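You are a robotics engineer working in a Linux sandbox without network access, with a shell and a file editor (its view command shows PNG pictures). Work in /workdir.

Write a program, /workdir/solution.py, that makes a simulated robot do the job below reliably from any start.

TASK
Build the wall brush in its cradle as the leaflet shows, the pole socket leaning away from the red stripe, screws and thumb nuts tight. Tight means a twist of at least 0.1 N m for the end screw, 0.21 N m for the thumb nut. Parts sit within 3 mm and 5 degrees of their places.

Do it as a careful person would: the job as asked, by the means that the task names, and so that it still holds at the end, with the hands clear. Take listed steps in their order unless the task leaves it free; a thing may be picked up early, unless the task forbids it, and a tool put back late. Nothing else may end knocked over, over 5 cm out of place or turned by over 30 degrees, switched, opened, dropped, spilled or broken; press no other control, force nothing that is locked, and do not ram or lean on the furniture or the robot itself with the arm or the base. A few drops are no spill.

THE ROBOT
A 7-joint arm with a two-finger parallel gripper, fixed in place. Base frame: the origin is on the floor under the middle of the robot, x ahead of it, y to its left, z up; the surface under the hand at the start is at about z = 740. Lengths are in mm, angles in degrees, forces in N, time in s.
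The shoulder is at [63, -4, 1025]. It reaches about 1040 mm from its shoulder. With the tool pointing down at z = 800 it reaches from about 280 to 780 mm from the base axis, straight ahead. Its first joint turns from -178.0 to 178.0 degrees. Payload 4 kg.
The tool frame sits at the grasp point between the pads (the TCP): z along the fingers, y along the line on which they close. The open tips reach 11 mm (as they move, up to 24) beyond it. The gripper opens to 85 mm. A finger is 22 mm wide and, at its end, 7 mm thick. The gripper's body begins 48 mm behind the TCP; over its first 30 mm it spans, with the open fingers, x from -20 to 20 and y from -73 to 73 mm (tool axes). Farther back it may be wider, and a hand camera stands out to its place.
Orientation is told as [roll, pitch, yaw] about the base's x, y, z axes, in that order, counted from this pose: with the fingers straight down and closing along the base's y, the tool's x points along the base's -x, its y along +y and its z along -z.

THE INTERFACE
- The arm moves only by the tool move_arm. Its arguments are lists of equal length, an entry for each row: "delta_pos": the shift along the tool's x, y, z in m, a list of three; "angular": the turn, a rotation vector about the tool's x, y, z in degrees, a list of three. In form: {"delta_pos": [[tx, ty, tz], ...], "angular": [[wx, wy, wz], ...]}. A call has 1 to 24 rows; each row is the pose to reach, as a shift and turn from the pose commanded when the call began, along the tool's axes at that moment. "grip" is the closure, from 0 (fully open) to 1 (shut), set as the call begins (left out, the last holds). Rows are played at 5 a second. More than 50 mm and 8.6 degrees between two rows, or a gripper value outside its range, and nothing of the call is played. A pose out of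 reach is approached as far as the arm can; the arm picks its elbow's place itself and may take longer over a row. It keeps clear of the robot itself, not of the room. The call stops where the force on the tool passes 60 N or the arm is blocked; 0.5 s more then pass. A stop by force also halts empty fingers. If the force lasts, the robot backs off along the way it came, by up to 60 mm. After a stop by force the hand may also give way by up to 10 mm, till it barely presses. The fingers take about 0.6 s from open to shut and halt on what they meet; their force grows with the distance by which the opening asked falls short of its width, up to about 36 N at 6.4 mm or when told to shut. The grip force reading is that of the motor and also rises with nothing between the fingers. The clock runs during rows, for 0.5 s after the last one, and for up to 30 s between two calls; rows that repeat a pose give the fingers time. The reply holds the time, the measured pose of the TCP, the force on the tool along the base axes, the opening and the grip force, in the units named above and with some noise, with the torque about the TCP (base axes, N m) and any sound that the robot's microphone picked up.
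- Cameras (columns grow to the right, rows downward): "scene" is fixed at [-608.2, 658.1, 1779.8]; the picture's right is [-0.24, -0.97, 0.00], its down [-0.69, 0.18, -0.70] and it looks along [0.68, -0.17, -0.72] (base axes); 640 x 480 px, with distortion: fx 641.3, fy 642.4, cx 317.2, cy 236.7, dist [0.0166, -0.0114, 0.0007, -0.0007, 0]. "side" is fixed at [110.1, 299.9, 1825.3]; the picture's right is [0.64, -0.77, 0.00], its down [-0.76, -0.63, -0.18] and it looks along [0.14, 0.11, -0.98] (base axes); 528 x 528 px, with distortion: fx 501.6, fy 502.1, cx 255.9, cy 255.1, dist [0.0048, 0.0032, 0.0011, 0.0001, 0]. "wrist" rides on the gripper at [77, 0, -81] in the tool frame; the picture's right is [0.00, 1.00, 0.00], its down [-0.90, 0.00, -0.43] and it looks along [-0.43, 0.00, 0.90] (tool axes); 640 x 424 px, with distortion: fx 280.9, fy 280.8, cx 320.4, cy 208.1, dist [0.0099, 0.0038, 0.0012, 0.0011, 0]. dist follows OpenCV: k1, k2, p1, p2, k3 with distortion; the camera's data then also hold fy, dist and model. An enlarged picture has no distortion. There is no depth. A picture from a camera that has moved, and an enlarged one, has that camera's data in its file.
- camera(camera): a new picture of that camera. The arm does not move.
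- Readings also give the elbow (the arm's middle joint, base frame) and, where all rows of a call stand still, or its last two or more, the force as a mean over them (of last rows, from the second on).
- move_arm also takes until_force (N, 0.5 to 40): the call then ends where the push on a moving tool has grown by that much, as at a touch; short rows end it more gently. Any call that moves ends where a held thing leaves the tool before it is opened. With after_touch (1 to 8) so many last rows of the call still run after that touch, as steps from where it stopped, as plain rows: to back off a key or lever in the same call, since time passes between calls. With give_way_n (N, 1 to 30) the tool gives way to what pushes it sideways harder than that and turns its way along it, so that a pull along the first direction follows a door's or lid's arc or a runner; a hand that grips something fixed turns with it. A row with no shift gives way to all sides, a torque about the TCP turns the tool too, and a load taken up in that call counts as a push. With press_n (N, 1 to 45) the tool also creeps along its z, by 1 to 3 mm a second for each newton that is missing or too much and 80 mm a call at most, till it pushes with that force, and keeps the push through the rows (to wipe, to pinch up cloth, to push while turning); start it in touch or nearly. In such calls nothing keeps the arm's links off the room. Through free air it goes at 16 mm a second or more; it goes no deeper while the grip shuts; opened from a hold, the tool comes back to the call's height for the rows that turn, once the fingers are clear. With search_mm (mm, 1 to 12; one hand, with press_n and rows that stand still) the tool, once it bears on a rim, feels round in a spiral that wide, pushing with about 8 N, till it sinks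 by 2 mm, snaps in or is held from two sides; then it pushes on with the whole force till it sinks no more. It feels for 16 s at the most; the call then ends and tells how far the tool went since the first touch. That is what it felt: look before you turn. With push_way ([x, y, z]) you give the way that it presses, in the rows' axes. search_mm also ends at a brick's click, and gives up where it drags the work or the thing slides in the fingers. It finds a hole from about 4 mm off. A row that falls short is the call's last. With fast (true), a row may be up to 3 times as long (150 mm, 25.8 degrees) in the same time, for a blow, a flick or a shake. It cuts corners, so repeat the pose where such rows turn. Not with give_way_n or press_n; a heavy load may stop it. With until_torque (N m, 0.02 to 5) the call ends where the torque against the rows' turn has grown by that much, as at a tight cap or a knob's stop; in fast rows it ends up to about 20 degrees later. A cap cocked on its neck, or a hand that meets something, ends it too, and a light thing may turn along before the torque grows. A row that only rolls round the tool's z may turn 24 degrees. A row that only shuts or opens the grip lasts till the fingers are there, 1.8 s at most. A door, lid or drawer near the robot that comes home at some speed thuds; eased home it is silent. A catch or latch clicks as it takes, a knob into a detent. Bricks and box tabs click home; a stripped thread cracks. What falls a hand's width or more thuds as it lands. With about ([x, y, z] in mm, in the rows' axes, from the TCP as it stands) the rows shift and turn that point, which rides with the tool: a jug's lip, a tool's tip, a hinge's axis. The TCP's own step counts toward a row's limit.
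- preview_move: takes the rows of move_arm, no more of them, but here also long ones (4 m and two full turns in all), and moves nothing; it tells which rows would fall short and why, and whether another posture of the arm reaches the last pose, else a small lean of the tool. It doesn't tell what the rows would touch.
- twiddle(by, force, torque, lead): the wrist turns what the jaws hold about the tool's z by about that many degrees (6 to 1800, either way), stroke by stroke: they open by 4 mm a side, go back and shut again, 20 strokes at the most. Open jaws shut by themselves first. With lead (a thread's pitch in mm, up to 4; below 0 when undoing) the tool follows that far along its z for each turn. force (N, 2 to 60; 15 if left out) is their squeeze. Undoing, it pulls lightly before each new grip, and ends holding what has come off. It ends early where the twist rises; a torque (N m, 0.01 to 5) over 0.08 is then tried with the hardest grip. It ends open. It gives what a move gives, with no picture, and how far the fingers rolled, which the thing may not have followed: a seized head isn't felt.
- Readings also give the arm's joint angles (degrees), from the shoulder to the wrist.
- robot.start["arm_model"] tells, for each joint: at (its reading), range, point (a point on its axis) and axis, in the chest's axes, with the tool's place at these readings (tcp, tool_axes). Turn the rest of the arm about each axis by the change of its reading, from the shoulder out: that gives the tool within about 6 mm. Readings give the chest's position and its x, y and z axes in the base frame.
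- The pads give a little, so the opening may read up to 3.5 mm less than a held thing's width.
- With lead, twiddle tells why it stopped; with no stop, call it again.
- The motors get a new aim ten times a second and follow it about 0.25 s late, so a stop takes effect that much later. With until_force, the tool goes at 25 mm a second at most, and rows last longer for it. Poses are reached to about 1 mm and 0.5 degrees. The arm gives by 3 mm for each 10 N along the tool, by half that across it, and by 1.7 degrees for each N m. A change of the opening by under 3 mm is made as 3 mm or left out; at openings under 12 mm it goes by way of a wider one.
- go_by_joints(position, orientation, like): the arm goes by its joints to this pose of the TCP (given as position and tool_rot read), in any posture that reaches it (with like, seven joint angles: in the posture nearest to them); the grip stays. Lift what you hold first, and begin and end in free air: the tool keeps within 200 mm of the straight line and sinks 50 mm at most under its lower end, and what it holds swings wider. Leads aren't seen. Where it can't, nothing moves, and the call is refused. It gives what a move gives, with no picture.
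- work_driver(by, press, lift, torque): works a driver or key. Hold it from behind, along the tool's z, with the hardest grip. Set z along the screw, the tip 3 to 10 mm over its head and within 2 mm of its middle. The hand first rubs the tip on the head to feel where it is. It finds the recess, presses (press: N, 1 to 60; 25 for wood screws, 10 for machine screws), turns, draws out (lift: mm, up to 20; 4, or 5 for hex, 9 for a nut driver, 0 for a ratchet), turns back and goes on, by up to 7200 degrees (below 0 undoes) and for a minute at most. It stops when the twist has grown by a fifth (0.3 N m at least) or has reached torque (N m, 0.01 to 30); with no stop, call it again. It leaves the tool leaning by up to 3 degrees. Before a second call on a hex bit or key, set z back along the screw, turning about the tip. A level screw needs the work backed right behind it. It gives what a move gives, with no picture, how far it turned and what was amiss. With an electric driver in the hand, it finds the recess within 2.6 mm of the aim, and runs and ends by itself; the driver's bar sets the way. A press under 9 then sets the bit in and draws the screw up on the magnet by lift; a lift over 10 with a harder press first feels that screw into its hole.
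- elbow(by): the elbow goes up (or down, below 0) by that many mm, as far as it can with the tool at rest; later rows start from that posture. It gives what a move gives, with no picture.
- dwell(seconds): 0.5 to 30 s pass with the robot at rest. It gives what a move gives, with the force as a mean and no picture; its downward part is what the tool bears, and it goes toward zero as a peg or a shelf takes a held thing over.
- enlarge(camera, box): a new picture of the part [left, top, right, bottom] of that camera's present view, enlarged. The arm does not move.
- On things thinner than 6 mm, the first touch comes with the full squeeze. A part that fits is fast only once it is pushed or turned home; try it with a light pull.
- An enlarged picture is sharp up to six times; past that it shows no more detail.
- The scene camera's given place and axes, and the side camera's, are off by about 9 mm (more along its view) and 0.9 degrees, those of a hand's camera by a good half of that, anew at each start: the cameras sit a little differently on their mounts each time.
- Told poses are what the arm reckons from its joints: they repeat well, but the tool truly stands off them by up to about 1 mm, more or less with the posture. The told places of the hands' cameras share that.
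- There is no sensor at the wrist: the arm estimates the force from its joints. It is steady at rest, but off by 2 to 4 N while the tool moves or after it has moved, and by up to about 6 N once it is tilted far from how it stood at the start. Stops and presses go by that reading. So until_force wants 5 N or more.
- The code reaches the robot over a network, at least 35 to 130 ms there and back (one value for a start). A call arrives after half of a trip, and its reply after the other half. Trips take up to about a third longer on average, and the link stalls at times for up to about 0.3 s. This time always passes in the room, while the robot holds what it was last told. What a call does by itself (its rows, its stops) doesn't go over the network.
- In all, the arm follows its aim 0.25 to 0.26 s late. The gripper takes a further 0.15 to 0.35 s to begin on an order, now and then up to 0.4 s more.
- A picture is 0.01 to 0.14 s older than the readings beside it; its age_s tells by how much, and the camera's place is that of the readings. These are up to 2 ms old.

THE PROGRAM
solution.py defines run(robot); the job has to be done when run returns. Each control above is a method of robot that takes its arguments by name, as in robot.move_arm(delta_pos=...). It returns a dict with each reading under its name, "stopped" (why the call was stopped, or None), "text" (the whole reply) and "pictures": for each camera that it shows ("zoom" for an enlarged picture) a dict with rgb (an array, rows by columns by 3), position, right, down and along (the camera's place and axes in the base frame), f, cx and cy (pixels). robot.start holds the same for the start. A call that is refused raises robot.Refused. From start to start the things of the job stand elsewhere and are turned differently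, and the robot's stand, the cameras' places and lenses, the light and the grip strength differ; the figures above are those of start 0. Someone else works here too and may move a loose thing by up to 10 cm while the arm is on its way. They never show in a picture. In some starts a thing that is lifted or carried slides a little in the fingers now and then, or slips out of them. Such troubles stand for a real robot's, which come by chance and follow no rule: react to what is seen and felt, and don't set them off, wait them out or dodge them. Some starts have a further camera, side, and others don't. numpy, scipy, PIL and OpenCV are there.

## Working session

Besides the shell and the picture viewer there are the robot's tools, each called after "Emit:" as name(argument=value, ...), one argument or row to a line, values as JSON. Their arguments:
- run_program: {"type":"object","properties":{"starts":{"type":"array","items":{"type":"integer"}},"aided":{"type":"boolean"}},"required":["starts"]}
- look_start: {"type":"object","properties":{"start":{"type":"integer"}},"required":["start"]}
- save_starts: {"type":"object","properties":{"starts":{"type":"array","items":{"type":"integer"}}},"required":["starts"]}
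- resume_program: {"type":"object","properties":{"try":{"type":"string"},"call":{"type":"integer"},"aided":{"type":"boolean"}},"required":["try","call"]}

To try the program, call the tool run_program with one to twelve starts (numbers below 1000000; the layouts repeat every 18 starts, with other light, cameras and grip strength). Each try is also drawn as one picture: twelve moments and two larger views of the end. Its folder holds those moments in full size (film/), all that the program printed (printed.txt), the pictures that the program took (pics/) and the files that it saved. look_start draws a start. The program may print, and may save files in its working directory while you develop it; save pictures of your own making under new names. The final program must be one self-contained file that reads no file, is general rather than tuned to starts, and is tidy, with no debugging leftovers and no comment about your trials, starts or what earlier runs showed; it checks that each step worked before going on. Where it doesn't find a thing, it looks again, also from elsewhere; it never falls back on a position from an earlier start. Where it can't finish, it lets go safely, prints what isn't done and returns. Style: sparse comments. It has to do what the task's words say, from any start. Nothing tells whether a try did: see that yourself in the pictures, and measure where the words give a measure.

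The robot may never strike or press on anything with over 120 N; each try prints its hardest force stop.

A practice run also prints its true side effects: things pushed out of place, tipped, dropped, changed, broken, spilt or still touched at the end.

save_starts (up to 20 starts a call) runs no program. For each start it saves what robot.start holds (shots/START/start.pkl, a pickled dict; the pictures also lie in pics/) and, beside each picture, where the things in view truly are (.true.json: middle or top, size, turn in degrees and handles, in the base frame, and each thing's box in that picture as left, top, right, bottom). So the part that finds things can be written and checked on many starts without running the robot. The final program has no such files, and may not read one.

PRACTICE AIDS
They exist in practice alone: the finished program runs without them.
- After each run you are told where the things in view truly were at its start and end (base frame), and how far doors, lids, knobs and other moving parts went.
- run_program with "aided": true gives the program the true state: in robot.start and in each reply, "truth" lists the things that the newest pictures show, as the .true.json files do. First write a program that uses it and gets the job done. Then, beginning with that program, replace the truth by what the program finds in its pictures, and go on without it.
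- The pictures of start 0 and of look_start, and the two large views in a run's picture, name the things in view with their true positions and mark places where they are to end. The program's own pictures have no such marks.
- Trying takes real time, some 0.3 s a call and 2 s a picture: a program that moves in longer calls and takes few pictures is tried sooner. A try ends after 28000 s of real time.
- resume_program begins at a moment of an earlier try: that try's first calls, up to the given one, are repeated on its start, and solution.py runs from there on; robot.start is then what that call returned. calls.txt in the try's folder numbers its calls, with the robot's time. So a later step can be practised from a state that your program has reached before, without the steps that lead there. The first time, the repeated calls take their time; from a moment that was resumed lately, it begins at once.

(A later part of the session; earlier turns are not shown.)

View /tmp/ends.png

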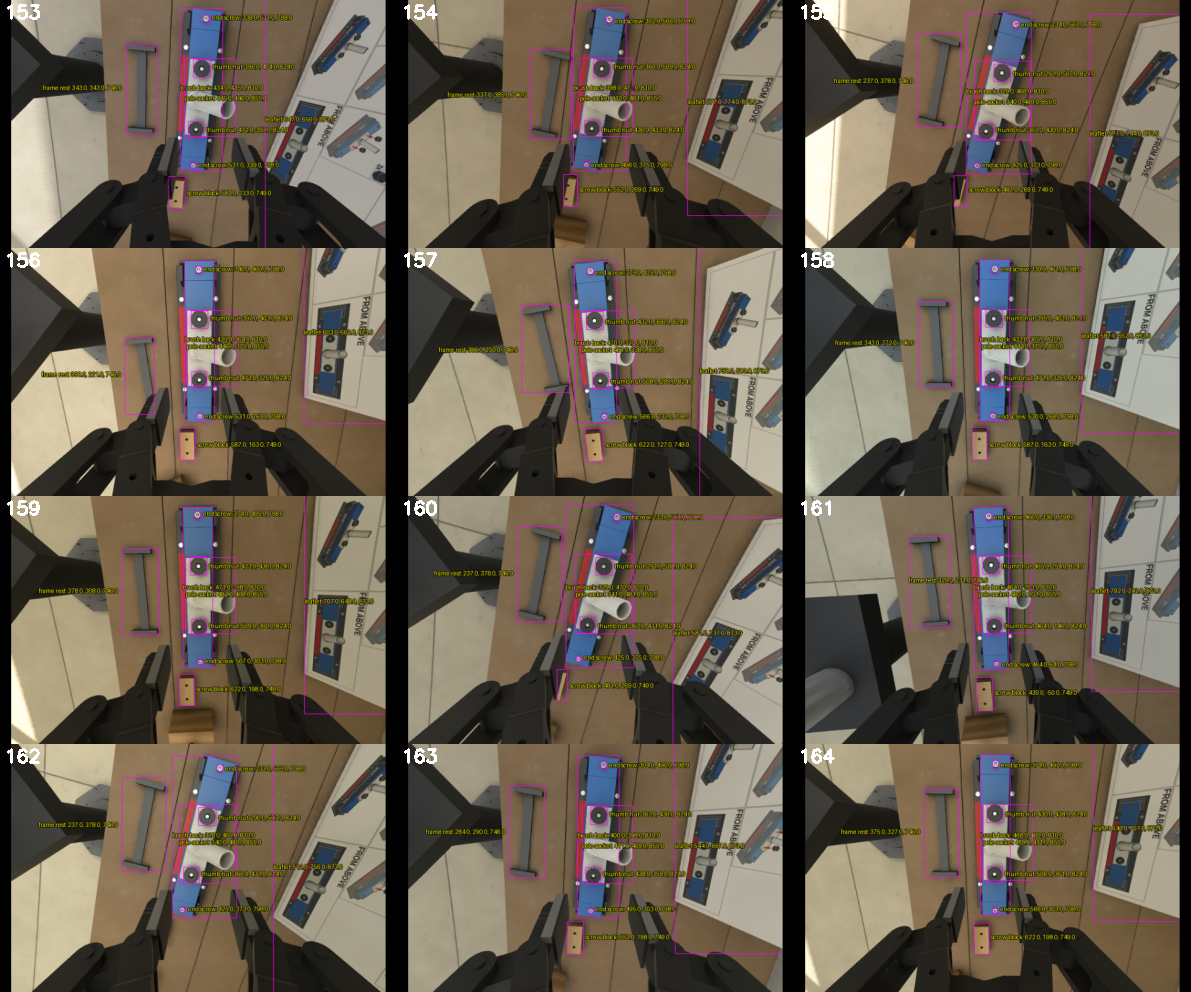

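View /tmp/z161.png

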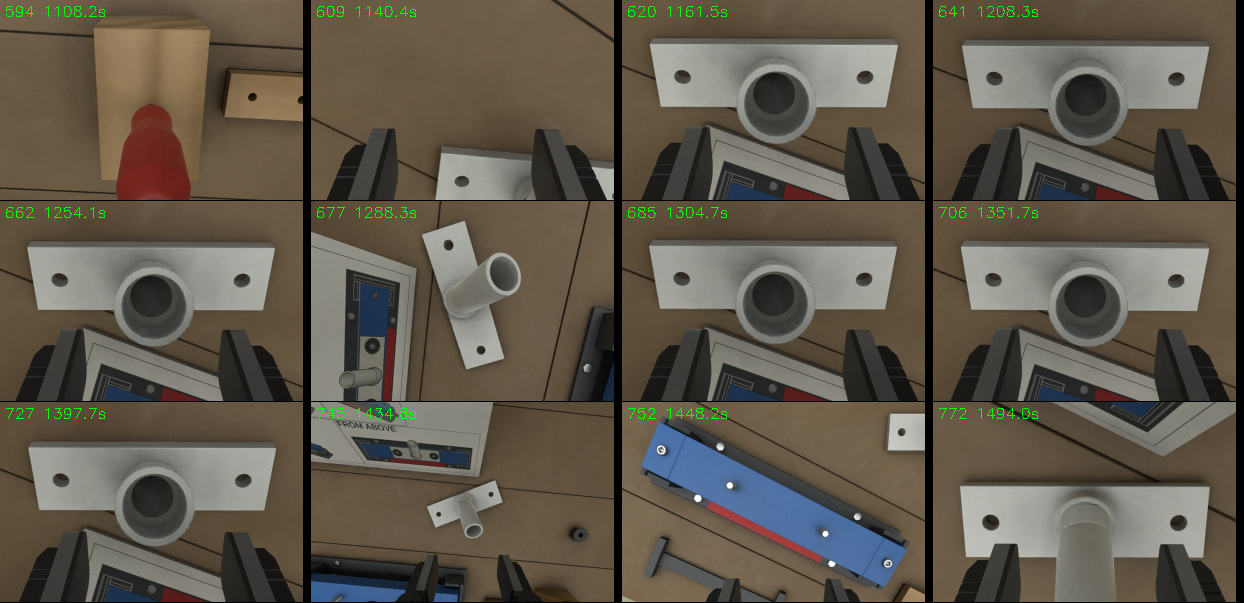

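View /tmp/z163.png

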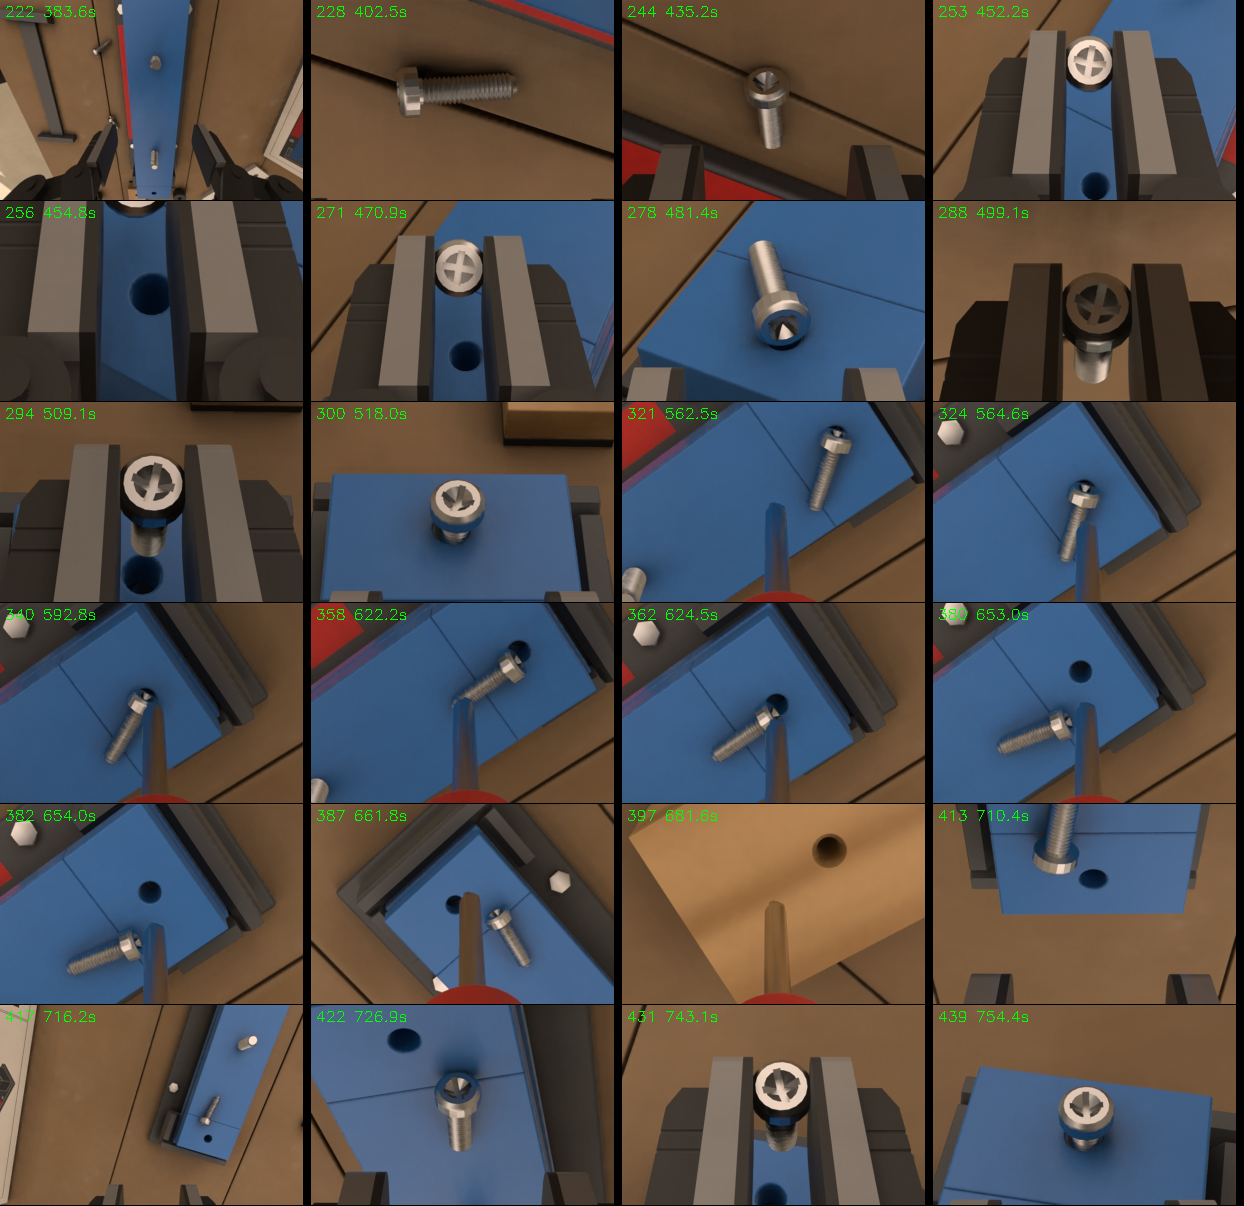

